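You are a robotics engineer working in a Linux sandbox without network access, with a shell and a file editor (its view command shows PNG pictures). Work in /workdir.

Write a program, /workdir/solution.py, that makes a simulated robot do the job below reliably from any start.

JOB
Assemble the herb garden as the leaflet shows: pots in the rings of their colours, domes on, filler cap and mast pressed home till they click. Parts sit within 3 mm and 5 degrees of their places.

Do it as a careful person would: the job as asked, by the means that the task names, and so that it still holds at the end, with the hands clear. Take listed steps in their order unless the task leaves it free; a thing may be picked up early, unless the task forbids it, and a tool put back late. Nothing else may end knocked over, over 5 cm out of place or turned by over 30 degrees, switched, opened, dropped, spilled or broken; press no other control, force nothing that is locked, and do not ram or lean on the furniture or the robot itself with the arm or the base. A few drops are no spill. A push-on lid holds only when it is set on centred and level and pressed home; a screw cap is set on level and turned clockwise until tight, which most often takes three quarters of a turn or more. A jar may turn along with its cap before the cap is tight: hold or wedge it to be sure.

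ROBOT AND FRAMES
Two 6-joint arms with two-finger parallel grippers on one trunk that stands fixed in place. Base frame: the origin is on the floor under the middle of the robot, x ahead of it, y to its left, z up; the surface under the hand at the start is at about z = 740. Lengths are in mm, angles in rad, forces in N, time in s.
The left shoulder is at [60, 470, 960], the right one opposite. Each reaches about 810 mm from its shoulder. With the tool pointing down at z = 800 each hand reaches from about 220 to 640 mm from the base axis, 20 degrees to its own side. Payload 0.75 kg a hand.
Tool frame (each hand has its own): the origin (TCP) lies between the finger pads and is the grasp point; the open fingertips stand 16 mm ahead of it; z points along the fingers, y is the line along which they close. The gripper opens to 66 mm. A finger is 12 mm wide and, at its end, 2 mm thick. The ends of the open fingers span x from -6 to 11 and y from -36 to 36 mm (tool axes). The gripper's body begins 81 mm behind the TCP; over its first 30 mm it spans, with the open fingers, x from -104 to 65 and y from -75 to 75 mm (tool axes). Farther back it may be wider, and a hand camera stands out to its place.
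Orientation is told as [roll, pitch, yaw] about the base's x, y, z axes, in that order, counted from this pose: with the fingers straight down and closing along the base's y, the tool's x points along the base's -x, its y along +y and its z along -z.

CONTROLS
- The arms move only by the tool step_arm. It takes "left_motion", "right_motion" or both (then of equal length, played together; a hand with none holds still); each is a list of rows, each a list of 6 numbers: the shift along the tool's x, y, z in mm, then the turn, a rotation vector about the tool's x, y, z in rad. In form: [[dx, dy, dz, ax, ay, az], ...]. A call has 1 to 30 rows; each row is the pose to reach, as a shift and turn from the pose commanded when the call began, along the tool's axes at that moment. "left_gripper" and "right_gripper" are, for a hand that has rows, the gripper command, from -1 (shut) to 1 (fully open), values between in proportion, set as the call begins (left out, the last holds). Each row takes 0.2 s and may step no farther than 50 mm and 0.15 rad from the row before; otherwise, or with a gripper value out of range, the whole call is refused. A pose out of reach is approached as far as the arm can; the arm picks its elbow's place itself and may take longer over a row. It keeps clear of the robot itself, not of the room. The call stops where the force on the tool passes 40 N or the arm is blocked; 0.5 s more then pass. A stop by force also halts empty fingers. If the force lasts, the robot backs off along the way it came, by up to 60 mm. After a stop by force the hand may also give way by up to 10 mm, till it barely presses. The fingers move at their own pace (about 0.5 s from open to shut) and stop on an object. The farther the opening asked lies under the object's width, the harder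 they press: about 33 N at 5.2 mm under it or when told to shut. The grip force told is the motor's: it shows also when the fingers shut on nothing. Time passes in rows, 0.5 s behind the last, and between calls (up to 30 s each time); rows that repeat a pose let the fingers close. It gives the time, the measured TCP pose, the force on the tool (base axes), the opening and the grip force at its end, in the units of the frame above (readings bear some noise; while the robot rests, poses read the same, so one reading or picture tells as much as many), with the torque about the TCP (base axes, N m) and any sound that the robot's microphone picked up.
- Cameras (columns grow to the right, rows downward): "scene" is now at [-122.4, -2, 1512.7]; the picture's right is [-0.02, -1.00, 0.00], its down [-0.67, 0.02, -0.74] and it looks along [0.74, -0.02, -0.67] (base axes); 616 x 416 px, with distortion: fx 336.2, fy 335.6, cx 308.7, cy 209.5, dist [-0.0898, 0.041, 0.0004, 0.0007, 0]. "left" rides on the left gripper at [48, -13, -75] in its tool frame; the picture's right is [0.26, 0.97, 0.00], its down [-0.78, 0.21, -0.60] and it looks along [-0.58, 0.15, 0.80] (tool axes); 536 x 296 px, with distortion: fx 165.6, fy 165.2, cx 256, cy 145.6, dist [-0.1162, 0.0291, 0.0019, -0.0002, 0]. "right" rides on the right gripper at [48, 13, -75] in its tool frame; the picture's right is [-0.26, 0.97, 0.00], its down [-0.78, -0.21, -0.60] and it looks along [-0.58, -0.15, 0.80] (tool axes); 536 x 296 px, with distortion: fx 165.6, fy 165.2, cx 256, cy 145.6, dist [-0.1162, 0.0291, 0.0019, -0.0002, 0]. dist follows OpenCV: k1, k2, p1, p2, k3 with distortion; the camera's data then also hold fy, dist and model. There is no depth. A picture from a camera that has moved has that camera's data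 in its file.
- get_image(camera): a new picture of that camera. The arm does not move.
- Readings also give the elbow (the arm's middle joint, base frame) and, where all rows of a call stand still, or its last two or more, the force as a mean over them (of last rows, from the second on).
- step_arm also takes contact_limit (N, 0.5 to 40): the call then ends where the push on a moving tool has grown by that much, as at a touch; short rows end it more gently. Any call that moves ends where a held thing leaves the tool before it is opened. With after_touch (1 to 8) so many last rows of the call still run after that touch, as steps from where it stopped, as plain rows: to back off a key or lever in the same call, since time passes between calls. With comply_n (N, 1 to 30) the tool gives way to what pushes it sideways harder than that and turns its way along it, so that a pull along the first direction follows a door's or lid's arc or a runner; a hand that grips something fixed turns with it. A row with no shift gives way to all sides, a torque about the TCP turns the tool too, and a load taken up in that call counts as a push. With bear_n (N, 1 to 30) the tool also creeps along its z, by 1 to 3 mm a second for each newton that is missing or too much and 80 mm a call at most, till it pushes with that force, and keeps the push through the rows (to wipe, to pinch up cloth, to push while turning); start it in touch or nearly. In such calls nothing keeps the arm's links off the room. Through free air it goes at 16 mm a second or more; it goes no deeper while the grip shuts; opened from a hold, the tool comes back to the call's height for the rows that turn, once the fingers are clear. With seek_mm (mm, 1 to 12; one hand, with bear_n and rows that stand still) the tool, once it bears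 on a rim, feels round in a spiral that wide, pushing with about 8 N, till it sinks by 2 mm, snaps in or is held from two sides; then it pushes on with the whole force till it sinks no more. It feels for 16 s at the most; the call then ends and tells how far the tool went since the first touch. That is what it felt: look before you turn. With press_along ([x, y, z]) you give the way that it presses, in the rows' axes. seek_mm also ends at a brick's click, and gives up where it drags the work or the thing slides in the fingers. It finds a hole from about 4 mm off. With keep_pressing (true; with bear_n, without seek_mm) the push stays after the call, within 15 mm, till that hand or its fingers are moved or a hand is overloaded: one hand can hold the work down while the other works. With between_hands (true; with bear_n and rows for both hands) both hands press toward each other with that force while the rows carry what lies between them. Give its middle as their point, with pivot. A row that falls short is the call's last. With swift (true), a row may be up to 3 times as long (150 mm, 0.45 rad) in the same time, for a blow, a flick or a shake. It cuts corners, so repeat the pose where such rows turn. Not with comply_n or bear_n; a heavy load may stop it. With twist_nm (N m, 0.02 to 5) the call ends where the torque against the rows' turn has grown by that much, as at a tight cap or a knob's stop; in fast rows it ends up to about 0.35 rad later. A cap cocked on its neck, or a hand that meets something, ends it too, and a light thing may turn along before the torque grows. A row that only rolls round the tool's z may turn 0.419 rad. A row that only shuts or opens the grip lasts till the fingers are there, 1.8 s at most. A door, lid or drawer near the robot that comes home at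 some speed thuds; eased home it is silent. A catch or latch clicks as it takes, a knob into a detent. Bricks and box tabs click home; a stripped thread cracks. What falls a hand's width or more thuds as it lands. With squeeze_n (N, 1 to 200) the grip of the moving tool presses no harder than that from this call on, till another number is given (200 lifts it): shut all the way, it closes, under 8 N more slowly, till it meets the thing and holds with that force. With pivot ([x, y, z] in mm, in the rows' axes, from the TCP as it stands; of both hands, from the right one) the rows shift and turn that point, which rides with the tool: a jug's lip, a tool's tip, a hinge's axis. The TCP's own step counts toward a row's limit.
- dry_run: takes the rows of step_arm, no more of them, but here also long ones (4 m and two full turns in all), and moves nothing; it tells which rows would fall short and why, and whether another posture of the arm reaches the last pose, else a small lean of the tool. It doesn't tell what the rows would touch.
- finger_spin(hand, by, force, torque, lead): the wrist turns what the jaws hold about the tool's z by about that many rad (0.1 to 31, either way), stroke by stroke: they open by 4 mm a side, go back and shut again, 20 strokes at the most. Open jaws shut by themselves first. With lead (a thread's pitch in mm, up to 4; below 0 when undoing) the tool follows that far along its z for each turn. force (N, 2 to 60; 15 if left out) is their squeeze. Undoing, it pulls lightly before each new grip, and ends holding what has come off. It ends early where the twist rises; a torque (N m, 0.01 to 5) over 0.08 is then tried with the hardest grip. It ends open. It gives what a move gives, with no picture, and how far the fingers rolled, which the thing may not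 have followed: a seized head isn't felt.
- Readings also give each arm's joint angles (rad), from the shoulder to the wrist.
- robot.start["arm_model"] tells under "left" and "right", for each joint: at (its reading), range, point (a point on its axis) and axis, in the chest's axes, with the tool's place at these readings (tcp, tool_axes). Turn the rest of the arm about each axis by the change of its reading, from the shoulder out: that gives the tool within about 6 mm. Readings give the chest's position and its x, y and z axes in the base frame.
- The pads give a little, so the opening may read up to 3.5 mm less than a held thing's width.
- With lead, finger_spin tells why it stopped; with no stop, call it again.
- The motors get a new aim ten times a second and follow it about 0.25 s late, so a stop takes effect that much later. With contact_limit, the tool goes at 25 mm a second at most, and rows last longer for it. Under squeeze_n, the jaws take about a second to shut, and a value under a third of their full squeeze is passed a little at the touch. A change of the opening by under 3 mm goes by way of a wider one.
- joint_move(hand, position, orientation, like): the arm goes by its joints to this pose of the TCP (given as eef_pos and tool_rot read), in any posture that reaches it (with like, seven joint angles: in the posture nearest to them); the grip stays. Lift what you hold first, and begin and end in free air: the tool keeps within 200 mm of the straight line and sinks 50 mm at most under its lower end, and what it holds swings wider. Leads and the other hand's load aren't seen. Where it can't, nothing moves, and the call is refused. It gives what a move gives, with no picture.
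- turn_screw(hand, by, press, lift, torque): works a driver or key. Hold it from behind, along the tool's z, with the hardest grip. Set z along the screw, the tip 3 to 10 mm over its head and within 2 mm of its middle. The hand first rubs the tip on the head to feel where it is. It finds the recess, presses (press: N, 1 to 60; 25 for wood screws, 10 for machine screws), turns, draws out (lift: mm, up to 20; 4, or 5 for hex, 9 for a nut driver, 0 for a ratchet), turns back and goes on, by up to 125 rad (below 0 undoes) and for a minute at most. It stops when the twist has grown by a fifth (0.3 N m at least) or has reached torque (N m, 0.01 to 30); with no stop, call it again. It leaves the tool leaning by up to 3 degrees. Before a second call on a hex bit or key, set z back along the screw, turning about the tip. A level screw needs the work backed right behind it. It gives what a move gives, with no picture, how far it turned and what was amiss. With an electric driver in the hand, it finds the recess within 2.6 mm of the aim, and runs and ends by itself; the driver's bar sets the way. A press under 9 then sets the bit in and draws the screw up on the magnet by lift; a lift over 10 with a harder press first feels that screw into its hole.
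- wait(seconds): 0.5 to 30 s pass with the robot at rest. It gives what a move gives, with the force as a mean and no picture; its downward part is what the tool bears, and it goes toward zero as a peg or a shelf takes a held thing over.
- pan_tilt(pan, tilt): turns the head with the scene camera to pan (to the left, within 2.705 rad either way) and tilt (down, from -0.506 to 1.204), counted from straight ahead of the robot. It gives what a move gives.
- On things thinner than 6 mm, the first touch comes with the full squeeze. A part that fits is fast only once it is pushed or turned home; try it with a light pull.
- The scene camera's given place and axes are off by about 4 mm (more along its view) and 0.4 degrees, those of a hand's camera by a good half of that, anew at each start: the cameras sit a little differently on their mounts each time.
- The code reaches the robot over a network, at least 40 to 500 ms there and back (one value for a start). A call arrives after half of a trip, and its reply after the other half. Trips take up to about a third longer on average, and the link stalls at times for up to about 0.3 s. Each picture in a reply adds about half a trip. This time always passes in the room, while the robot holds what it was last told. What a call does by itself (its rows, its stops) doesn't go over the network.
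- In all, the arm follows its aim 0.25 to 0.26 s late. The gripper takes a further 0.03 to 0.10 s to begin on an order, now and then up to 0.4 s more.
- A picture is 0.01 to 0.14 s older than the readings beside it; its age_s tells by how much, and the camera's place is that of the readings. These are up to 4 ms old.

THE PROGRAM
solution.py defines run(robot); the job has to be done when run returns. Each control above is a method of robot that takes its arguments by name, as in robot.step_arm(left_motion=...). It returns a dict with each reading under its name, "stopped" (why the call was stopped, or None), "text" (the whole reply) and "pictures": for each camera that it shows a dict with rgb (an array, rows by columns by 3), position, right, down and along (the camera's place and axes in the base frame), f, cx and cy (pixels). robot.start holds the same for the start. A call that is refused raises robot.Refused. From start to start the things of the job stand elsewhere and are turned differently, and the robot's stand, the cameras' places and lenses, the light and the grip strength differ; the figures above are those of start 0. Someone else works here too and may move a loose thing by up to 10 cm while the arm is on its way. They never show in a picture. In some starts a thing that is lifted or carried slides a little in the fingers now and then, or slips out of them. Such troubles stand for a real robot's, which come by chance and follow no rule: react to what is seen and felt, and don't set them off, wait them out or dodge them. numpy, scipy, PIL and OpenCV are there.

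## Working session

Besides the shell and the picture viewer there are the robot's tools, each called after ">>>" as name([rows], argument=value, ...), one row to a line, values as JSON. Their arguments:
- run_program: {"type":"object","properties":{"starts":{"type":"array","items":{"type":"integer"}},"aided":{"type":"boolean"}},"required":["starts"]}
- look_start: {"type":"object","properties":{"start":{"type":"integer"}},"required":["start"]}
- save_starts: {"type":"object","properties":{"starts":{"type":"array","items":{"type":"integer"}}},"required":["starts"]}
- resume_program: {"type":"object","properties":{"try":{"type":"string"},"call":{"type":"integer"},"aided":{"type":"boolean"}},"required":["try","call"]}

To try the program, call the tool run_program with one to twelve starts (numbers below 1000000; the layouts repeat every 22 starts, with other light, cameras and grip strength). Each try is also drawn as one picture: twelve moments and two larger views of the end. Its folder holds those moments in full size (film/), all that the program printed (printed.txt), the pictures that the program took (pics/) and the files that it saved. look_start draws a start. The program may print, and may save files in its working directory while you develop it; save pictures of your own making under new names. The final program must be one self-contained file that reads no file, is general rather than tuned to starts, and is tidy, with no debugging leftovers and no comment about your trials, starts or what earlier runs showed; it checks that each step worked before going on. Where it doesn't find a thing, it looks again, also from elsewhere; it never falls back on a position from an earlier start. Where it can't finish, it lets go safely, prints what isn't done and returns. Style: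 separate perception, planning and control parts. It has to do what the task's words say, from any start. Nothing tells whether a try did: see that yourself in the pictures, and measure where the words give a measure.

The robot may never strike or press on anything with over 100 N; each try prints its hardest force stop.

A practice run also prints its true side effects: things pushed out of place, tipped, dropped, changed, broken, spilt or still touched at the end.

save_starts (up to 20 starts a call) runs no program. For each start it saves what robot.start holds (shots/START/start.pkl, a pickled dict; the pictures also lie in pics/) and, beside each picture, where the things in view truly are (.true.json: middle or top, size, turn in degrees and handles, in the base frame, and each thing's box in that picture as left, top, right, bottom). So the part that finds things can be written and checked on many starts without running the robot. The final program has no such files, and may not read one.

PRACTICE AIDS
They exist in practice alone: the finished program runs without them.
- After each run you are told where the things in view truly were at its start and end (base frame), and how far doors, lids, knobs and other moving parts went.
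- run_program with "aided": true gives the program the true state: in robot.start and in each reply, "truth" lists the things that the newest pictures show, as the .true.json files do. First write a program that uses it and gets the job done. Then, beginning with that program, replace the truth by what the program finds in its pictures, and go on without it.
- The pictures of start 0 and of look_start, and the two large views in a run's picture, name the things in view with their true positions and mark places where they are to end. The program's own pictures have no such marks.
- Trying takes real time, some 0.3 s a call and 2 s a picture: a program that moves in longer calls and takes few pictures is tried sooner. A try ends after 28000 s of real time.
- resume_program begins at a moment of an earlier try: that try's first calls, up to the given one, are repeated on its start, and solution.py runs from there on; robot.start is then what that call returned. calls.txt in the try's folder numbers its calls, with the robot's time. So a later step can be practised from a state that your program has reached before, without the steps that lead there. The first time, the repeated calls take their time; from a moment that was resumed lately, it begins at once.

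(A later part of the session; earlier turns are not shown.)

```bash
cd /workdir; cat src/a_geometry.py src/b_shape.py src/c_parts.py
```

```text
"""Assembles the herb garden: float, deck, filler cap, pots, domes, mast, lamp.

The file has five parts: geometry, part models, perception, planning, control.
Lengths are in mm and angles in rad. A pose is a 4 x 4 matrix.
"""
import itertools
import re

import cv2
import numpy as np
from scipy.spatial import ConvexHull
from scipy.spatial.distance import cdist
from scipy.spatial.transform import Rotation

# ======================================================================
# Geometry
# ======================================================================

TABLE_Z = 740.0
X, Y, Z = np.eye(3)
DEG = np.pi / 180
FINGERS_DOWN = np.diag([-1.0, 1, -1])


def norm(v):
    return float(np.linalg.norm(v))


def unit(v):
    v = np.asarray(v, float)
    return v / np.maximum(np.linalg.norm(v, axis=-1, keepdims=True), 1e-12)


def wrap(angle, period=2 * np.pi):
    return (angle + period / 2) % period - period / 2


def rot(vector):
    return cv2.Rodrigues(np.asarray(vector, float))[0]


def rotvec(matrix):
    return Rotation.from_matrix(matrix).as_rotvec()


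def pose(position=(0, 0, 0), rotation=None):
    out = np.eye(4)
    out[:3, 3] = position
    if rotation is not None:
        out[:3, :3] = rotation
    return out


def upright(x, y, z=TABLE_Z, yaw=0.0):
    return pose((x, y, z), rot(Z * yaw))


def leaning(position, heading, lean, spin=0.0):
    """A tool pose whose fingers lean from straight down toward the heading."""
    return pose(position, rot(Z * heading) @ rot(-Y * lean) @ rot(Z * spin) @ FINGERS_DOWN)


def inv(T):
    return pose(-T[:3, :3].T @ T[:3, 3], T[:3, :3].T)


def apply(T, points):
    return np.asarray(points, float) @ T[:3, :3].T + T[:3, 3]


def shifted(T, vector):
    return pose(T[:3, 3] + vector, T[:3, :3])


def lifted(T, height):
    return shifted(T, Z * height)


def nudged(T, twist):
    """T shifted by twist[:3] and turned about its origin by twist[3:] (outer axes)."""
    return pose(T[:3, 3] + twist[:3], rot(twist[3:]) @ T[:3, :3])


def twist_between(A, B):
    return np.r_[B[:3, 3] - A[:3, 3], rotvec(B[:3, :3] @ A[:3, :3].T)]


def yaw_of(T):
    return float(np.arctan2(T[1, 0] - T[0, 1], T[0, 0] + T[1, 1]))


def tilt_of(T):
    return float(np.arccos(np.clip(T[2, 2], -1, 1)))


def levelled(T, z=None):
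    return upright(T[0, 3], T[1, 3], T[2, 3] if z is None else z, yaw_of(T))


def slack_of(shift, lift, tilt, yaw):
    """The root covariance of a pose from spreads in mm and degrees."""
    return np.diag([shift, shift, lift, tilt * DEG, tilt * DEG, yaw * DEG])


def turn_between(a, b):
    """The smallest rotation that takes direction a to direction b."""
    axis = np.cross(a, b)
    return rot(unit(axis) * np.arctan2(norm(axis), a @ b))


def lattice(xs, ys, zs):
    return np.array(list(itertools.product(xs, ys, zs)), float)


def hoop(radius, z, centre=(0, 0)):
    return [(centre[0] + radius * np.cos(a), centre[1] + radius * np.sin(a), z) for a in np.arange(10) * np.pi / 5]


class Solid:
    """A convex body, given by points on it."""

    def __init__(self, points):
        self.points = np.asarray(points, float)
        self.low, self.high = self.points.min(0), self.points.max(0)
        planes = ConvexHull(self.points).equations
        self.planes = planes[np.unique(planes.round(4), axis=0, return_index=True)[1]]

    def distance(self, points):
        """A lower bound of each point's distance; below zero inside."""
        return (points @ self.planes[:, :3].T + self.planes[:, 3]).max(-1)

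    def hides(self, points, eye, grow):
        start = self.planes[:, :3] @ eye + self.planes[:, 3] - grow
        rate = (points - eye) @ self.planes[:, :3].T
        rate = np.where(np.abs(rate) < 1e-9, 1e-9, rate)
        crossing = -start / rate
        enter = np.where(rate < 0, crossing, 0.0).max(1).clip(0)
        leave = np.where(rate > 0, crossing, 1.0).min(1).clip(None, 1)
        return enter < leave


def box(xs, ys, zs):
    return Solid(lattice(xs, ys, zs))


def lathe(profile, centre=(0, 0)):
    """The convex body of revolution through the (radius, height) pairs."""
    turns = np.arange(16) * np.pi / 8
    return Solid([(centre[0] + r * np.cos(a), centre[1] + r * np.sin(a), z)
                  for r, z in profile for a in turns])


# ======================================================================
# Part models
# ======================================================================

# Weights on log(red, green, blue): the value drops when one leaves a face of that colour.
TINT = {
    "bright": (1.0, 1.0, 1.0),
    "dark": (-0.7, -0.7, -0.7),
    "pale": (5.0, -4.0, 0.0),
    "green": (-2.0, 2.5, -1.2),
    "yellow": (1.0, 0.7, -1.7),
    "purple": (1.0, -2.4, 1.2),
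    "blue": (-1.5, 0.0, 1.5),
    "orange": (2.0, -0.8, -1.2),
    "any": (0.0, 0.0, 0.0),
}


class Shape:
    """The edges that a camera can see on a part, and the solids that make it up.

    The part's origin is the middle of its foot, with z up.
    """

    def __init__(self, spacing):
        self.spacing = spacing
        self.edges = []
        self.creases = []
        self.flanks = []
        self.solids = []
        self.marks = []

    def _add(self, points, tangents, outward, tint, weight):
        points, tangents, outward, tint = np.broadcast_arrays(
            points, tangents, outward, np.array(TINT[tint]))
        return np.c_[points, tangents, outward, tint, np.full(len(points), weight)]

    def _segment(self, a, b, outward, tint, weight):
        a, b = np.array(a, float), np.array(b, float)
        count = max(3, int(norm(b - a) / self.spacing))
        points = a + (b - a) * (np.arange(count)[:, None] + 0.5) / count
        return self._add(points, unit(b - a), outward, tint, weight)

    def line(self, a, b, outward, tint, weight=1.0):
        """The border of a face with that tint; outward points away from the face."""
        self.edges.append(self._segment(a, b, outward, tint, weight))

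    def rectangle(self, xs, ys, z, tint, side=1, corner=1.0, weight=1.0):
        """A level rectangle with the tinted face inside (side 1) or outside (side -1)."""
        for x, y, sign in zip(xs, ys, (-side, side)):
            self.line((x, ys[0] + corner, z), (x, ys[1] - corner, z), sign * X, tint, weight)
            self.line((xs[0] + corner, y, z), (xs[1] - corner, y, z), sign * Y, tint, weight)

    def block(self, xs, ys, zs, tint, rounding=0.0, weight=1.0, ridged=False):
        """A solid box. Unless it is ridged, its faces look alike and only its outline shows."""
        limits = np.array([xs, ys, zs]) + np.array([rounding, -rounding])
        for along, i, j in itertools.product(range(3), (0, 1), (0, 1)):
            first, second = (along + 1) % 3, (along + 2) % 3
            ends = limits.T.copy()
            ends[:, first], ends[:, second] = limits[first, i], limits[second, j]
            faces = np.eye(3)[[first, second]] * [[2 * i - 1], [2 * j - 1]]
            self.creases.append((self._segment(*ends, faces.sum(0), tint, weight), faces, rounding, ridged))
        self.solids.append(box(*limits + 0.7 * np.array([-rounding, rounding])))

    def circle(self, radius, z, tint, side=1, centre=(0, 0), weight=1.0):
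        count = max(16, int(2 * np.pi * radius / self.spacing))
        turns = np.arange(count) * 2 * np.pi / count
        radial = np.c_[np.cos(turns), np.sin(turns), 0 * turns]
        self.edges.append(self._add(radial * radius + (*centre, z), np.cross(Z, radial),
                                    side * radial, tint, weight))

    def flank(self, low, high, tint, centre=(0, 0), weight=1.0):
        """The two outlines of a cone between two (radius, height) pairs."""
        self.flanks.append((low, high, tint, np.array([*centre, 0.0]), weight))

    def mark(self, colour, weight, *points):
        """Points at which a picture shows that colour; with a weight below zero, where it does not."""
        self.marks.append((colour, weight, np.vstack(points).astype(float)))

    def seen_from(self, eye):
        """Rows of point, tangent, outward direction, tint and weight, and which are in sight."""
        rows = list(self.edges)
        for edge, faces, rounding, ridged in self.creases:
            facing = unit(faces @ (eye - edge[0, :3]))
            if facing.prod() < 0 or (ridged and facing.min() > 0.3):
                rows.append(np.c_[edge[:, :3] + rounding * unit(np.abs(facing[::-1]) @ faces), edge[:, 3:]])
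        for (r0, z0), (r1, z1), tint, centre, weight in self.flanks:
            off = eye - centre
            radius_at_eye = r0 + (r1 - r0) * (off[2] - z0) / (z1 - z0)
            spread = np.arccos(np.clip(radius_at_eye / max(norm(off[:2]), 1e-6), -1, 1))
            for sign in (-1, 1):
                angle = np.arctan2(off[1], off[0]) + sign * spread
                radial = np.array([np.cos(angle), np.sin(angle), 0])
                rows.append(self._segment(centre + radial * r0 + Z * z0, centre + radial * r1 + Z * z1,
                                          radial, tint, weight * (0.05 < spread < np.pi - 0.05)))
        rows = np.vstack(rows)
        return rows, ~self.hides(rows[:, :3], eye, -0.4) & (rows[:, 12] > 0)

    def hull_points(self):
        """Points on the solids, close enough together to test for contact."""
        points = [solid.points for solid in self.solids]
        for solid in self.solids:
            points += [np.linspace(a, b, int(norm(b - a) / 15) + 2)
                       for a, b in itertools.combinations(solid.points, 2)
                       if len(solid.points) == 8 and np.count_nonzero(a - b) == 1]
        return np.unique(np.vstack(points), axis=0)

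    def width_at(self, point, direction):
        """How thick the shape is along a line through the point."""
        steps = np.arange(-40, 40, 0.5)
        line = point + np.outer(steps, direction)
        return 0.5 * np.any([solid.distance(line) < 0 for solid in self.solids], axis=0).sum()

    def hides(self, points, eye, grow):
        hidden = np.zeros(len(points), bool)
        for solid in self.solids:
            hidden |= solid.hides(points, eye, grow)
        return hidden


# A finger as convex pieces in the tool frame, with y counted outward from its pad.
FINGER = [
    Solid([(x, y, 15.6) for x in (-1.2, 8.4) for y in (0, 3.2)]
          + [(x, y, z) for x, z in ((-25, -52), (20, -40)) for y in (5.5, 26.5)]),
    Solid([(16 + 10.5 * np.cos(a), y, -50 + 10.5 * np.sin(a))
           for a in np.arange(12) * np.pi / 6 for y in (6.5, 26.6)]),
    box((-18.5, 19), (7, 26.5), (-85, -45)),
]


def finger_outline(opening):
    """The straight stretches of both fingers' outlines, as a hand's camera sees them."""
    shape = Shape(2.0)
    stretches = [((-1.24, -0.27, 15), (-23.81, 5.95, -48), (-1, -0.5, 0)),
                 ((-0.24, -0.27, 15.71), (7.7, -0.27, 15.71), (0, -1, 0)),
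                 ((8.7, 3.04, 15), (16.29, 18.1, -22), (1, 0, 0.3)),
                 ((-18.14, 7.3, -59), (-18.14, 7.3, -66), (-1, -0.5, 0)),
                 ((25.52, 14, -44), (25.52, 25, -44), (1, 0, 1))]
    for mirror in ((1, 1, 1), (1, -1, 1)):
        for a, b, outward in stretches:
            shape.line((a + Y * opening / 2) * mirror, (b + Y * opening / 2) * mirror,
                       np.multiply(outward, mirror), "dark")
    return shape


RIM_Z = 72.0
LEDGE_Z = 62.0
GAUGE_XY = (104.0, 30.0)
SOCKET_XY = (0.0, 88.0)
NECK_XY = (104.0, -28.0)
RING_XY = {"green": (-92.0, 14.0), "yellow": (-26.0, 14.0), "purple": (40.0, 14.0)}
DECK_TOP = 6.0
HANDLE_XY = (-26.0, -40.0)
TENON_Z = 200.0


def trough_shape():
    shape = Shape(4.0)
    shape.rectangle((-140, 140), (-70, 70), RIM_Z, "bright", corner=10)
    shape.rectangle((-133, 133), (-63, 63), RIM_Z, "bright", side=-1, corner=3)
    shape.rectangle((-140, 140), (-70, 70), 0, "pale", corner=10, weight=0.5)
    shape.line((-19, 107, RIM_Z), (19, 107, RIM_Z), Y, "bright")
    shape.rectangle((-8.5, 8.5), (79.5, 96.5), RIM_Z, "bright", side=-1, weight=2)
    shape.circle(16.2, 22.4, "bright", side=-1, centre=GAUGE_XY, weight=0.5)
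    shape.circle(19.2, 22.4, "bright", centre=GAUGE_XY, weight=0.5)
    for side in (1, -1):
        shape.line((19 * side, 72, RIM_Z), (19 * side, 107, RIM_Z), side * X, "bright")
        for thickness, top in ((7, RIM_Z), (13, LEDGE_Z)):
            shape.solids += [box((140 * side, (140 - thickness) * side), (-70, 70), (0, top)),
                             box((-140, 140), (70 * side, (70 - thickness) * side), (0, top))]
    shape.solids += [box((-139, 139), (-69, 69), (-1, 3)), box((-19, 19), (70, 107), (0, RIM_Z))]
    along = np.linspace(-130, 130, 7)
    shape.mark("pale", 2, lattice(along, (-60, -20, 20, 60), (RIM_Z,)), lattice(along, (-66,), (12,)))
    shape.mark("table", 1, lattice(along, (-86,), (0,)), lattice((-156, 156), (-20, 20, 60), (RIM_Z,)))
    shape.mark("table", 0.3, lattice((-120, -80, -45, 45, 80, 120), (84,), (RIM_Z,)))
    return shape


def deck_shape():
    shape = Shape(4.0)
    shape.block((-132.3, 132.3), (-62.1, 62.1), (0.7, DECK_TOP), "pale")
    for colour, centre in RING_XY.items():
        shape.circle(32, DECK_TOP + 0.3, colour, centre=centre)
        shape.circle(24.9, DECK_TOP + 0.3, colour, side=-1, centre=centre, weight=0.5)
    shape.circle(6.9, DECK_TOP, "bright", side=-1, centre=GAUGE_XY, weight=2)
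    shape.circle(9, 18, "bright", side=-1, centre=NECK_XY, weight=2)
    shape.circle(12.9, DECK_TOP, "dark", centre=NECK_XY)
    x, y = HANDLE_XY
    shape.solids += [box((x - 30, x + 30), (y - 6, y + 6), (DECK_TOP, 30)),
                     lathe([(12.6, DECK_TOP), (12.6, 15), (11, 18)], NECK_XY)]
    along = np.linspace(-122, 122, 7)
    shape.mark("pale", 2, lattice(along, (-54, -30, 55), (DECK_TOP,)), lattice((84, 122), (0, 30), (DECK_TOP,)))
    shape.mark("table", 1, lattice(along, (-76, 76), (0,)), lattice((-146, 146), (-45, 0, 45), (0,)))
    shape.mark("pale", -1, *(hoop(14, DECK_TOP, centre) for centre in RING_XY.values()))
    return shape


def pot_shape(colour):
    shape = Shape(2.5)
    shape.circle(27.5, 57.5, "any")
    shape.circle(24.5, 58, "dark")
    shape.circle(27.5, 46, "any", weight=0.5)
    shape.circle(19.2, 0, colour)
    shape.flank((27.5, 46), (27.5, 57.5), colour)
    shape.flank((19.2, 0), (23.1, 46), colour)
    shape.solids += [lathe([(27.5, 46), (27.5, 58)]), lathe([(19.2, 0), (23.1, 46)]),
                     lathe([(8, 58), (15, 63), (15, 70), (8, 75)])]
    shape.mark(colour, 2, hoop(12, 4))
    shape.mark(colour, 1, hoop(25, 50))
    shape.mark(colour, -2, hoop(62, 30))
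    return shape


def cap_shape():
    shape = Shape(2.0)
    shape.circle(18, 0, "blue")
    shape.circle(17.5, 17, "any")
    shape.flank((18, 0), (18, 16), "blue")
    shape.solids += [lathe([(18, 0), (18, 16), (17.5, 17)])]
    shape.mark("blue", 1, hoop(12, 4), hoop(12, 14))
    shape.mark("blue", -1, hoop(36, 9))
    return shape


def float_shape():
    shape = Shape(2.0)
    shape.circle(15, 0, "orange")
    shape.circle(15, 18, "any")
    shape.flank((15, 0), (15, 18), "orange")
    shape.flank((5, 18), (5, 66), "any")
    shape.flank((5, 66), (5, 78), "orange")
    shape.solids += [lathe([(15, 0), (15, 18)]), lathe([(5, 0), (5, 82)])]
    shape.mark("orange", 2, hoop(9, 5))
    shape.mark("pale", 1, lattice((0,), (0,), (36, 44, 52)))
    shape.mark("orange", 1, (0, 0, 74))
    shape.mark("orange", -2, hoop(34, 9))
    return shape


def dome_shape():
    shape = Shape(2.0)
    shape.circle(8.7, 43, "bright", weight=1.5)
    shape.circle(8.7, 39.3, "bright")
    shape.circle(24, 8, "bright")
    shape.circle(22.3, 10.5, "bright", side=-1)
    shape.circle(22.6, 0, "any", weight=0.3)
    shape.solids += [lathe([(23.5, 0), (23.5, 26), (8, 39)]), lathe([(8.7, 39.3), (8.7, 43)])]
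    shape.mark("glint", 1, hoop(3, 42))
    shape.mark("glint", 1, hoop(23, 9))
    shape.mark("glint", -1, hoop(31, 9))
    shape.mark("table", 0.5, hoop(46, 20))
    return shape


def mast_shape():
    shape = Shape(3.0)
    shape.block((-7.9, 7.9), (-7.9, 7.9), (0, TENON_Z), "any", weight=0.7, ridged=True)
    shape.block((-6.05, 6.05), (-6.05, 6.05), (TENON_Z - 2, 230), "dark", rounding=1.3, weight=2)
    shape.rectangle((-6.05, 6.05), (-6.05, 6.05), TENON_Z + 0.1, "dark", weight=3)
    return shape


def holder_shape():
    shape = Shape(4.0)
    shape.block((-35, 35), (-35, 35), (0, 40), "pale")
    shape.mark("wood", 1, hoop(28, 6))
    shape.mark("table", -1, lattice((-29, 0, 29), (-29, 29), (4, 38)))
    shape.mark("table", 1, hoop(66, 20))
    shape.mark("wood", -1, hoop(66, 20))
    return shape


def leaflet_shape():
    shape = Shape(8.0)
    foot, top = np.array([210.0, 0, 0]), np.array([210.0, 168, 250])
    shape.line(foot * (-1, 1, 1), foot, -Y, "pale")
    for mirror in ((1, 1, 1), (-1, 1, 1)):
        shape.line(foot * mirror, top * mirror, X * mirror, "bright")
    shape.solids += [Solid([corner * (side, 1, 1) for corner in (foot, top, top * (1, 1, 0)) for side in (1, -1)])]
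    along = np.linspace(-198, 198, 9)
    shape.mark("pale", 2, lattice(along, (7,), (10,)), lattice(along, (40,), (60,)), lattice(along, (120,), (180,)))
    shape.mark("table", 1, lattice(along, (-18,), (0,)), lattice((-232, 232), (0, 30, 60, 90), (0,)))
    return shape


def lamp_shape():
    shape = Shape(3.0)
    shape.block((-110.5, 110.5), (-55.2, -14.7), (0, 16.2), "dark", rounding=4.7)
    shape.block((-16, 16), (23.5, 55.5), (0, 30), "dark", weight=2)
    shape.block((-11.8, 11.8), (-19, 26), (0, 18), "dark", rounding=1)
    shape.rectangle((-6.8, 6.8), (32.7, 46.3), 30, "dark", weight=2)
    shape.circle(5.8, 16.6, "bright", centre=(87, -35))
    along = np.linspace(-102, 102, 8)
    shape.mark("black", 2, lattice(along, (-47, -25), (10,)))
    shape.mark("black", 1, lattice((-7, 7), (5, 30, 48), (16,)))
    shape.mark("black", -2, lattice(along, (-76,), (8,)), lattice((-90, -50, 50, 90), (15, 50), (8,)),
               lattice((-128, 128), (-35,), (8,)))
    return shape


def block_shape(*solids):
    shape = Shape(1.0)
    shape.solids += solids
    return shape


def hand_shape(opening):
    return block_shape(box((-40, 40), (-75, 75), (-111, -81)), box((-104, 65), (-35, 35), (-220, -81)),
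                       *(Solid((piece.points + Y * opening / 2) * (1, side, 1)) for piece in FINGER for side in (1, -1)))


STAND = block_shape(box((-400, 165), (-400, 400), (0, 915)))
TROUGH = trough_shape()
DECK = deck_shape()
POTS = {colour: pot_shape(colour) for colour in RING_XY}
CAP = cap_shape()
FLOAT = float_shape()
DOME = dome_shape()
MAST = mast_shape()
HOLDER = holder_shape()
LEAFLET = leaflet_shape()
LAMP = lamp_shape()

PINCH = np.array([3.0, 0, 9.0])


def grips_at(point, leans, heading=0.0):
    """Tool poses that pinch at the point, one for each lean (degrees), the best first."""
    return [leaning(point, heading, lean * DEG) @ pose(-PINCH) for lean in leans]


class Part:
    """How a part is held and where it goes.

    It looks the same after a turn by 1 / folds, sits at `seat` on its base,
    and first meets the base when it is `entry` above that seat.
    Where it hides its seat from the hand that holds it, the other hand watches: `watch` gives
    the point to look at, and the turns and leans (degrees) of the viewpoints.
    A tight part without a lead-in goes in corner first: `corner` gives that corner's
    x and y, and how far above the seat it meets the hole. A `loose` part has to be centred by hand.
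    """

    def __init__(self, shape, hand, grips, folds, base, seat, entry, watch=None, corner=None,
                 loose=False, clicks=False):
        self.shape, self.hand, self.grips = shape, hand, grips
        self.turns = [upright(0, 0, 0, 2 * np.pi * k / folds) for k in range(folds)]
        self.base, self.seat, self.entry = base, pose(seat), entry
        self.watch, self.corner, self.loose, self.clicks = watch, corner, loose, clicks


def grip_width(shape, grip):
    return shape.width_at(apply(grip, PINCH), grip[:3, 1])


ROUND = 24
PARTS = {
    "float": Part(FLOAT, "right", grips_at((0, 0, 70), (20, 30, 10, 40, 50)), ROUND, "trough", (*GAUGE_XY, 10), 12),
    "deck": Part(DECK, "left", grips_at((*HANDLE_XY, 18), (15, 25, 5, 35)), 1, "trough", (0, 0, LEDGE_Z), 30,
                 watch=((80, 10, 15), (-20, 35), (30, 28)), corner=(132, 62, 10)),
    "cap": Part(CAP, "right", grips_at((0, 0, 12), (15, 25, 5, 35, 45)), ROUND, "deck", (*NECK_XY, 6.3), 12,
                loose=True, clicks=True),
    **{colour + " pot": Part(POTS[colour], "right", grips_at((0, 0, 57.5), (20, 30, 10, 40, 50)), ROUND,
                             "deck", (*xy, -40), 46, loose=True) for colour, xy in RING_XY.items()},
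    **{colour + " dome": Part(DOME, "right", grips_at((0, 0, 22), (25, 35, 15, 45, 5)), ROUND,
                              "deck", (*xy, 10.7), 8, corner=(-16, 16, 8), loose=True)
       for colour, xy in RING_XY.items()},
    "mast": Part(MAST, "right", grips_at((0, 0, 170), (45, 40, 50, 58)), 4, "trough", (*SOCKET_XY, 22), 50,
                 watch=((0, 0, 58), (-20, 35), (35, 30)), clicks=True),
    "lamp": Part(LAMP, "left", grips_at((0, 9, 13.5), (45, 40, 49, 35), np.pi / 2)
                 + grips_at((-32, -35, 11), (35, 42, 25)), 1, "mast", (0, -39.5, TENON_Z), 30,
                 watch=((0, 39.5, 15), (-15, 32), (55, 32))),
}
# The grips by which a catch is pressed shut once more; the lamp's collar passes the push on to the mast.
PRESS_GRIPS = {"cap": PARTS["cap"].grips, "mast": PARTS["mast"].grips,
               "lamp": grips_at((0, 39.5, 24), (35, 45, 52, 57), np.pi / 2)}
SHAPES = {"trough": TROUGH, "leaflet": LEAFLET, "holder": HOLDER, **{name: part.shape for name, part in PARTS.items()}}
```

```bash
cd /workdir; cat src/d_view.py src/e_handcam.py src/e_layout.py src/e_survey.py
```

```text
# ======================================================================
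# Perception
# ======================================================================

class View:
    """One picture, the pose of its camera, and what stands in front of the things."""

    def __init__(self, picture, camera=None):
        self.rgb = np.asarray(picture["rgb"], np.float32)
        self.light = (self.rgb / 255) ** 2
        self.camera = self.camera_of(picture) if camera is None else camera
        self.focal = np.array([picture["f"], picture.get("fy", picture["f"])], float)
        self.centre = np.array([picture["cx"], picture["cy"]], float)
        self.dist = np.array(picture.get("dist", np.zeros(5)), float)
        self.blocked = np.zeros(self.rgb.shape[:2], bool)
        self.screens = []

    @staticmethod
    def camera_of(picture):
        u, _, v = np.linalg.svd(np.column_stack([picture[k] for k in ("right", "down", "along")]))
        return pose(picture["position"], u @ v)

    @property
    def eye(self):
        return self.camera[:3, 3]

    def project(self, points):
        local = (points - self.eye) @ self.camera[:3, :3]
        flat = (local[..., :2] / np.maximum(local[..., 2:], 1e-3)).clip(-4, 4)
        x, y = flat[..., 0], flat[..., 1]
        k1, k2, p1, p2, k3 = self.dist
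        r2 = x * x + y * y
        gain = 1 + r2 * (k1 + r2 * (k2 + r2 * k3))
        return self.centre + self.focal * np.stack([x * gain + 2 * p1 * x * y + p2 * (r2 + 2 * x * x),
                                                    y * gain + 2 * p2 * x * y + p1 * (r2 + 2 * y * y)], -1)

    def on_plane(self, pixels, z):
        """Where the rays through the pixels meet the level plane at height z."""
        flat = (np.asarray(pixels, float).reshape(-1, 1, 2) - self.centre) / self.focal
        flat = cv2.undistortPointsIter(flat, np.eye(3), self.dist, None, None, (1, 30, 0))[:, 0]
        rays = np.c_[flat, np.ones(len(flat))] @ self.camera[:3, :3].T
        return self.eye + rays * (z - self.eye[2]) / np.minimum(rays[:, 2:], -1e-3)

    def sight_slack(self, point):
        """One picture tells well whether two things line up sideways, less well in height, and poorly in depth."""
        sight = point - self.eye
        return np.c_[np.r_[0.1 * sight, 0, 0, 0], np.r_[1.5 * unit(np.cross(np.cross(sight, Z), sight)), 0, 0, 0]]

    def is_open(self, pixels):
        column, row = np.moveaxis(np.rint(pixels).astype(int), -1, 0)
        height, width = self.blocked.shape
        inside = (column > 1) & (column < width - 2) & (row > 1) & (row < height - 2)
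        return inside & ~self.blocked[row.clip(0, height - 1), column.clip(0, width - 1)]

    def sample(self, image, pixels):
        shape = pixels.shape[:-1]
        grid = pixels.astype(np.float32).reshape(len(pixels), -1, 2)
        values = cv2.remap(image, grid, None, cv2.INTER_LINEAR, borderMode=cv2.BORDER_REPLICATE)
        return values.reshape(*shape, *image.shape[2:])


class Outline:
    """The edge points of a posed shape that a view can show."""

    def __init__(self, view, shape, T):
        self.view, self.T = view, T
        rows, seen = shape.seen_from(apply(inv(T), view.eye))
        points = apply(T, rows[:, :3])
        seen &= view.is_open(view.project(points))
        for screen, where in view.screens:
            back = inv(where)
            seen &= ~screen.hides(apply(back, points), apply(back, view.eye), 1.0)
        self.index = np.flatnonzero(seen)
        rows, self.points = rows[seen], points[seen]
        self.pixels = view.project(self.points)
        self.flow = np.stack([view.project(self.points + 0.05 * a) - self.pixels for a in (X, Y, Z)], -1) / 0.05
        tangent, outward = (np.einsum("nij,nj->ni", self.flow, rows[:, k:k + 3] @ T[:3, :3].T) for k in (3, 6))
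        self.tint = rows[:, 9:12]
        self.weight = rows[:, 12] * (shape.spacing * np.linalg.norm(tangent, axis=1) / 2).clip(0.2, 1)
        normal = unit(tangent[:, ::-1] * (1, -1))
        self.normal = normal * np.where((normal * outward).sum(1) < 0, -1, 1)[:, None]

    def __len__(self):
        return len(self.points)

    def jacobian(self):
        """How far each point moves across its edge for a small twist of the pose."""
        push = np.einsum("ni,nij->nj", self.normal, self.flow)
        return np.c_[push, np.cross(self.points - self.T[:3, 3], push)]

    def responses(self, reach):
        """Offsets across the edge, and at each one the edge's likeness and slope."""
        offsets = np.arange(-reach - 2, reach + 2.01, 0.5)
        line = self.pixels[:, None] + offsets[:, None] * self.normal[:, None]
        along = self.normal[:, None, ::-1] * (0.7, -0.7)
        light = sum(self.view.sample(self.view.light, line + k * along) for k in (-1, 0, 1)) / 3
        log = np.log(255 * np.sqrt(light) + 12)
        step = log[:, :-4] - log[:, 4:]
        drop = np.einsum("nsc,nc->ns", step, self.tint)
        drop = np.where(self.tint.any(1)[:, None], drop, 1.5 * np.linalg.norm(step, axis=2))
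        likeness = (drop / (np.abs(drop) + 0.4)).clip(0) * self.view.is_open(line[:, 2:-2])
        slope = np.linalg.norm(light[:, 1:-3] - light[:, 3:-1], axis=2)
        level = np.sqrt(light[:, 2:-2].mean(2)) + 0.03
        return offsets[2:-2], likeness * slope / (slope + 0.05 * level), slope

    def match(self, reach):
        """The offset of the likeliest edge within reach of each point, and how clear it is."""
        offsets, likeness, slope = self.responses(reach)
        before, here, after = slope[:, :-2], slope[:, 1:-1], slope[:, 2:]
        clarity = likeness[:, 1:-1] * ((here >= before) & (here > after))
        best = (clarity * np.exp(-0.5 * (offsets[1:-1] / reach) ** 2)).argmax(1)
        at = np.arange(len(best)), best
        bend = np.minimum(before[at] - 2 * here[at] + after[at], -1e-6)
        return offsets[1:-1][best] + (0.25 * (before[at] - after[at]) / bend).clip(-0.3, 0.3), clarity[at]


class Fit:
    """A pose, its root covariance, and the share and number of edge points that bear it out."""

    def __init__(self, T, slack=np.zeros((6, 6)), support=0.0, count=0):
        self.T, self.slack, self.support, self.count = T, slack, support, count

    def loosened(self, play):
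        return Fit(self.T, np.linalg.cholesky(self.slack @ self.slack.T + play @ play.T))

    def carrying(self, relative, play):
        """What to expect of a thing that sits on this one, with some play."""
        T = self.T @ relative
        lever = np.eye(6)
        lever[:3, 3:] = np.cross(T[:3, 3] - self.T[:3, 3], np.eye(3))
        return Fit(T, lever @ self.slack).loosened(play)


def refine(views, shape, start, prior, reaches=(4, 3, 2, 1.5, 1.5)):
    """Fit the shape's edges from the start pose on, held loosely to the prior."""
    T, fit = start, prior
    stiffness = np.linalg.inv(prior.slack @ prior.slack.T)
    for reach in reaches:
        outlines = [o for o in (Outline(view, shape, T) for view in views) if len(o)]
        if sum(map(len, outlines)) < 8:
            return Fit(prior.T, prior.slack)
        offset, clarity = np.hstack([o.match(reach) for o in outlines])
        jacobian = np.vstack([o.jacobian() for o in outlines])
        weight = np.hstack([o.weight for o in outlines])
        pull, step = stiffness @ twist_between(T, prior.T), np.zeros(6)
        for width in np.geomspace(reach * 0.6, max(0.4, reach * 0.25), 4):
            miss = offset - jacobian @ step
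            trust = weight * clarity * (clarity > 0.08) / (1 + (miss / width) ** 2) ** 2 / 0.6 ** 2
            normal = jacobian.T @ (jacobian * trust[:, None]) + stiffness
            step = np.linalg.solve(normal, jacobian.T @ (trust * offset) + pull)
        T = nudged(T, step)
        good = (clarity > 0.15) & (np.abs(offset - jacobian @ step) < 0.9)
        slack = np.linalg.cholesky(np.linalg.inv(0.3 * normal + 0.7 * stiffness))
        fit = Fit(T, slack, float(weight @ good / weight.sum()), int(good.sum()))
    return fit


def likely_starts(views, shape, prior, slack, count=4):
    """The few poses around the prior whose edges the pictures bear out best, by a random search."""
    draws = np.random.default_rng(0).normal(size=(3000, 6)) * np.linspace(0.2, 1.3, 3000)[:, None]
    tables = []
    for outline in (Outline(view, shape, prior) for view in views):
        if len(outline):
            gain = outline.jacobian() @ slack
            reach = int(np.clip(3 * np.linalg.norm(gain, axis=1).max(), 4, 40))
            table = cv2.GaussianBlur(outline.responses(reach)[1].astype(np.float32), (9, 1), 1.6)
            tables.append((gain, table * outline.weight[:, None]))
    if not tables:
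        return [prior]

    def merit(samples):
        total = -0.1 * (samples ** 2).sum(1)
        for gain, table in tables:
            cell = np.rint(2 * samples @ gain.T + table.shape[1] // 2).astype(int).clip(0, table.shape[1] - 1)
            total += table[np.arange(len(table)), cell].sum(1)
        return total

    leaders = draws[np.argsort(-merit(draws))[:12]]
    for scale in (0.5, 0.3, 0.15, 0.08):
        trials = leaders[:, None] + scale * draws[::30]
        leaders = trials[np.arange(12), merit(trials.reshape(-1, 6)).reshape(12, -1).argmax(1)]
    gain, chosen = np.vstack([gain for gain, _ in tables]), []
    for leader in leaders[np.argsort(-merit(leaders))]:
        if all(np.abs(gain @ (leader - other)).mean() > 1.2 for other in chosen):
            chosen.append(leader)
    return [nudged(prior, slack @ leader) for leader in chosen[:count]]


def locate(views, shape, prior):
    """The best fit of the shape near the prior."""
    def merit(fit):
        stray = np.linalg.solve(prior.slack, twist_between(prior.T, fit.T))
        return fit.support - 0.003 * stray @ stray

    starts = [prior.T] + likely_starts(views, shape, prior.T, prior.slack)
    return max((refine(views, shape, start, prior) for start in starts), key=merit)


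class HandCamera:
    """Knows where a hand's camera truly sits on the gripper and which pixels the fingers hide."""

    def __init__(self, picture, tool, opening):
        self.given = inv(tool) @ View.camera_of(picture)
        view = View(picture, self.given)
        fingers = locate([view], finger_outline(opening), Fit(np.eye(4), slack_of(2, 2.4, 0.2, 0.2)))
        self.mount = inv(fingers.T) @ self.given if fingers.support > 0.6 else self.given
        self.size = view.rgb.shape[1::-1]
        pixels = np.stack(np.meshgrid(*(np.arange(0.5, n, 2) for n in self.size)), -1)
        view.camera = pose(rotation=rot(X * np.pi))
        self.rays = apply(self.mount @ view.camera, view.on_plane(pixels, -200))
        self.masks = {}

    def finger_mask(self, opening):
        opening = round(opening)
        if opening not in self.masks:
            hidden = np.zeros(len(self.rays), bool)
            for mirror, piece in itertools.product(((1, 1, 1), (1, -1, 1)), FINGER):
                hidden |= piece.hides(self.rays * mirror - Y * opening / 2,
                                      self.mount[:3, 3] * mirror - Y * opening / 2, 0.3)
            small = hidden.reshape(-1, self.size[0] // 2).astype(np.uint8)
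            self.masks[opening] = cv2.dilate(cv2.resize(small, self.size, interpolation=cv2.INTER_NEAREST),
                                             np.ones((3, 3))) > 0
        return self.masks[opening]

    def read_tool(self, picture):
        """The pose that the arm's readings gave the tool when the picture was taken."""
        return View.camera_of(picture) @ inv(self.given)

    def view(self, picture, tool, opening):
        view = View(picture, tool @ self.mount)
        view.blocked = self.finger_mask(opening)
        view.tool = tool
        return view


class Layout:
    """Where each thing is believed to be, and which parts are fitted."""

    TOOL_SLACK = slack_of(2.0, 2.0, 0.7, 0.7)
    PLAY = slack_of(0.7, 0.3, 0.3, 0.3)

    def __init__(self):
        self.where = {}
        self.fitted = []

    def things(self, *without):
        return [(SHAPES[name], T) for name, T in self.where.items() if name not in without]

    def seat(self, name):
        return self.where[PARTS[name].base] @ PARTS[name].seat

    def put(self, name, T):
        """Note a thing's pose; the fitted parts move with the trough."""
        if name == "trough":
            for rider in self.fitted:
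                self.where[rider] = T @ inv(self.where[name]) @ self.where[rider]
        self.where[name] = T

    def correct(self, name, T):
        """Take over a sighting's place and heading; the thing rests as it did."""
        old = self.where[name]
        turn = rot(Z * twist_between(old, T)[5])
        self.put(name, pose((*T[:2, 3], old[2, 3]), turn @ old[:3, :3]))

    def expected(self, view, name, doubt):
        return Fit(view.tool, self.TOOL_SLACK).carrying(inv(view.tool) @ self.where[name],
                                                        slack_of(doubt, 0.1, 0.1, doubt / 3))

    def fit(self, view, name, prior, screens=()):
        view.screens = self.things(name) + list(screens)
        return locate([view], SHAPES[name], prior)

    def sight(self, view, name, doubt=2.0, screens=()):
        """Find a thing in a hand's picture, with the help of what it sits on; doubt is in mm.

        Gives None where the picture should show the thing plainly and does not.
        """
        prior = self.expected(view, name, doubt)
        if name in self.fitted:
            base = self.sight(view, PARTS[name].base, doubt, screens)
            if base is None:
                return None
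            prior = base.carrying(PARTS[name].seat, self.PLAY)
        fit = self.fit(view, name, prior, screens)
        if fit.support > 0.45 and fit.count > 20:
            return fit
        return prior if len(Outline(view, SHAPES[name], prior.T)) < 70 else None

    def track(self, view, name, anchor, slack, loose, screens=()):
        """Find a part within the slack of an anchor pose, or within the loose slack if it has slid or tipped.

        The anchor has a slack of its own and takes its share of what the picture shows.
        Gives the part's pose with its slack against the anchor, and the anchor's pose; or None.
        """
        fit = self.fit(view, name, anchor.loosened(slack), screens)
        if fit.support < 0.8:
            wide = self.fit(view, name, anchor.loosened(loose), screens)
            if wide.support > fit.support + 0.1 and wide.count > 1.15 * fit.count:
                fit, slack = self.fit(view, name, Fit(wide.T, anchor.loosened(loose).slack), screens), loose
        if fit.support < 0.35 or fit.count < 15:
            return None
        own = slack @ slack.T
        total = own + anchor.slack @ anchor.slack.T
        share, moved = own @ np.linalg.inv(total), twist_between(anchor.T, fit.T)
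        remaining = own - share @ (total - fit.slack @ fit.slack.T) @ share.T
        return Fit(fit.T, np.linalg.cholesky(remaining)), nudged(anchor.T, moved - share @ moved)


def slip_slack(tool, held):
    """How a held part may shift between the flat pads: along them, and about the line they close on."""
    spread = np.kron(np.eye(2), tool[:3, :3]) @ np.diag([4, 0.3, 4, 0.4 * DEG, 7 * DEG, 0.4 * DEG])
    return Fit(tool @ pose(PINCH), spread).carrying(pose(-PINCH) @ held, slack_of(1.5, 1.5, 1.0, 1.0)).slack


def squared(held, grip):
    """A gripped part's pose in the tool once the pads have centred it and lined it up."""
    pinch = held @ grip @ pose(PINCH)
    return pose(pinch[:3, 3] * (1, 0, 1), turn_between(pinch[:3, 1], Y) @ pinch[:3, :3]) @ inv(grip @ pose(PINCH))


# Colours as log(red / green), log(blue / green) and log brightness, counted from the table's; and their spreads.
COLOURS = {
    "table": ((0.0, 0.0, 0.0), (0.07, 0.07, 0.35)),
    "sunlit": ((0.08, 0.02, 0.45), (0.06, 0.07, 0.25)),
    "pale": ((0.24, 0.09, 0.45), (0.06, 0.09, 0.25)),
    "wood": ((0.36, -0.1, 0.3), (0.06, 0.09, 0.25)),
    "black": ((0.17, 0.15, -0.95), (0.12, 0.12, 0.4)),
    "green": ((-0.43, -0.42, -0.7), (0.16, 0.2, 0.4)),
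    "yellow": ((0.39, -0.97, -0.2), (0.12, 0.25, 0.4)),
    "purple": ((0.54, 0.71, -0.6), (0.18, 0.22, 0.4)),
    "blue": ((-0.35, 0.62, -0.15), (0.2, 0.2, 0.4)),
    "orange": ((0.56, -0.38, 0.1), (0.12, 0.14, 0.3)),
}


class Overview:
    """Searches the whole table in one view, by the colours of the things' marks and then by their edges."""

    CELL = 3
    BORDER = 90
    XS = np.arange(200, 880, 2 * CELL)
    YS = np.arange(-620, 621, 2 * CELL)

    def __init__(self, view):
        self.view = view
        log = np.log(view.rgb + 12)
        pixels = view.project(lattice(self.XS[15:-15:3], self.YS[25:-25:3], (TABLE_Z,)))
        log -= np.median(view.sample(log, pixels[view.is_open(pixels)][None])[0], axis=0)
        features = np.dstack([log[..., 0] - log[..., 1], log[..., 2] - log[..., 1], log.mean(2)])
        likeness = {name: np.exp(-0.5 * (((features - middle) / spread) ** 2).sum(2))
                    for name, (middle, spread) in COLOURS.items()}
        self.maps = {name: value / (sum(likeness.values()) + 0.02) for name, value in likeness.items()}
        self.maps["table"] += self.maps["sunlit"]
        width = int(30 * view.focal[0] / (1.4 * (view.eye[2] - TABLE_Z))) | 1
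        self.maps["glint"] = (cv2.morphologyEx(log[..., 0], cv2.MORPH_TOPHAT, np.ones((width, width))) / 0.3).clip(0, 1)
        self.unknown = view.blocked.astype(np.uint8)
        self.plans = {}

    def cover(self, shape, T):
        """Take a thing's pixels out of the search."""
        self.view.screens.append((shape, T))
        for solid in shape.solids:
            corners = np.rint(self.view.project(apply(T, solid.points))).astype(np.int32)
            cv2.fillConvexPoly(self.unknown, cv2.convexHull(corners), 1)
        self.plans.clear()

    def plan(self, colour, z):
        """How well the picture shows the colour over each cell of the level plane at height z."""
        if (colour, z) not in self.plans:
            xs, ys = (axis[0] + self.CELL * np.arange(-self.BORDER, 2 * len(axis) + self.BORDER)
                      for axis in (self.XS, self.YS))
            pixels = self.view.project(np.dstack([*np.meshgrid(xs, ys, indexing="ij"), np.full((len(xs), len(ys)), z)]))
            known = np.where(self.unknown, 0.15, self.maps[colour]).astype(np.float32)
            self.plans[colour, z] = np.where(self.view.is_open(pixels), self.view.sample(known, pixels), 0.15)
        return self.plans[colour, z]

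    def scores(self, shape, rest):
        """How well the marks fit, up to 1, when the shape rests like that at each place on the table."""
        total = 0.0
        for colour, weight, points in shape.marks:
            for x, y, z in apply(rest, points):
                i, j = self.BORDER + round(x / self.CELL), self.BORDER + round(y / self.CELL)
                plan = self.plan(colour, 2 * round(z / 2))
                total = total + weight / len(points) * plan[i:i + 2 * len(self.XS):2, j:j + 2 * len(self.YS):2]
        return total / sum(max(weight, 0) for _, weight, _ in shape.marks)

    def find(self, shape, yaws, least):
        """The likeliest pose of the shape whose edges have at least that support, or None."""
        rests = [upright(0, 0, TABLE_Z, yaw * DEG) for yaw in yaws]
        scores = np.array([self.scores(shape, rest) for rest in rests])
        best, most = None, 0.0
        for _ in range(12):
            k, i, j = np.unravel_index(scores.argmax(), scores.shape)
            if scores[k, i, j] < max(0.4, most - 0.95):
                break
            guess = shifted(rests[k], (self.XS[i], self.YS[j], 0))
            fit = locate([self.view], shape, Fit(guess, slack_of(6, 0.1, 0.1, 5)))
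            if fit.support > least and fit.count > 15 and scores[k, i, j] + fit.support > most:
                best, most = levelled(fit.T, TABLE_Z), scores[k, i, j] + fit.support
            scores[np.abs(np.subtract(yaws, yaws[k])) < 13, max(i - 4, 0):i + 5, max(j - 4, 0):j + 5] = -1
        return best


# The things that stand on the table, the plainest first: their possible yaws, and the support that they need.
SEARCHES = {
    "trough": (range(-150, -29, 5), 0.42),
    "deck": (range(0, 360, 6), 0.6),
    **{colour + " pot": ((0,), 0.55) for colour in RING_XY},
    "float": ((0,), 0.6),
    "cap": ((0,), 0.65),
    "holder": (range(0, 90, 15), 0.6),
    "lamp": (range(0, 360, 6), 0.6),
    "leaflet": (range(-130, -49, 5), 0.3),
    **{colour + " dome": ((0,), 0.72) for colour in RING_XY},
}


def seems_moved(layout, view, screens, name):
    """Whether the view should show the thing at its noted place and does not."""
    T, view.screens = layout.where[name], layout.things(name) + screens
    fit = refine([view], SHAPES[name], T, Fit(T, slack_of(4, 0.1, 0.1, 2)), (3, 2, 1.5))
    shift = twist_between(T, fit.T)
    in_sight = len(Outline(view, SHAPES[name], T)) > 30
    return in_sight and (fit.support < 0.42 or norm(shift[:3]) + 100 * norm(shift[3:]) > 14)


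def search(layout, view, screens, names):
    """Look for the named things all over the table; gives those that the view does not show."""
    view.screens = []
    overview, missing = Overview(view), []
    for shape, T in screens + layout.things(*names, *(layout.fitted if "trough" in names else [])):
        overview.cover(shape, T)
    for name in (name for name in SEARCHES if name in names):
        T = overview.find(SHAPES[name], *SEARCHES[name])
        if T is None:
            missing.append(name)
            continue
        layout.put(name, T)
        for thing in [name] + (layout.fitted if name == "trough" else []):
            overview.cover(SHAPES[thing], layout.where[thing])
    if "mast" in names:
        standing = "holder" in layout.where and layout.fit(
            view, "mast", Fit(lifted(layout.where["holder"], 8), slack_of(3, 0.1, 0.7, 1)), screens)
        if standing and standing.support > 0.65:
            layout.put("mast", levelled(standing.T, TABLE_Z + 8))
        else:
            missing.append("mast")
    return missing
```

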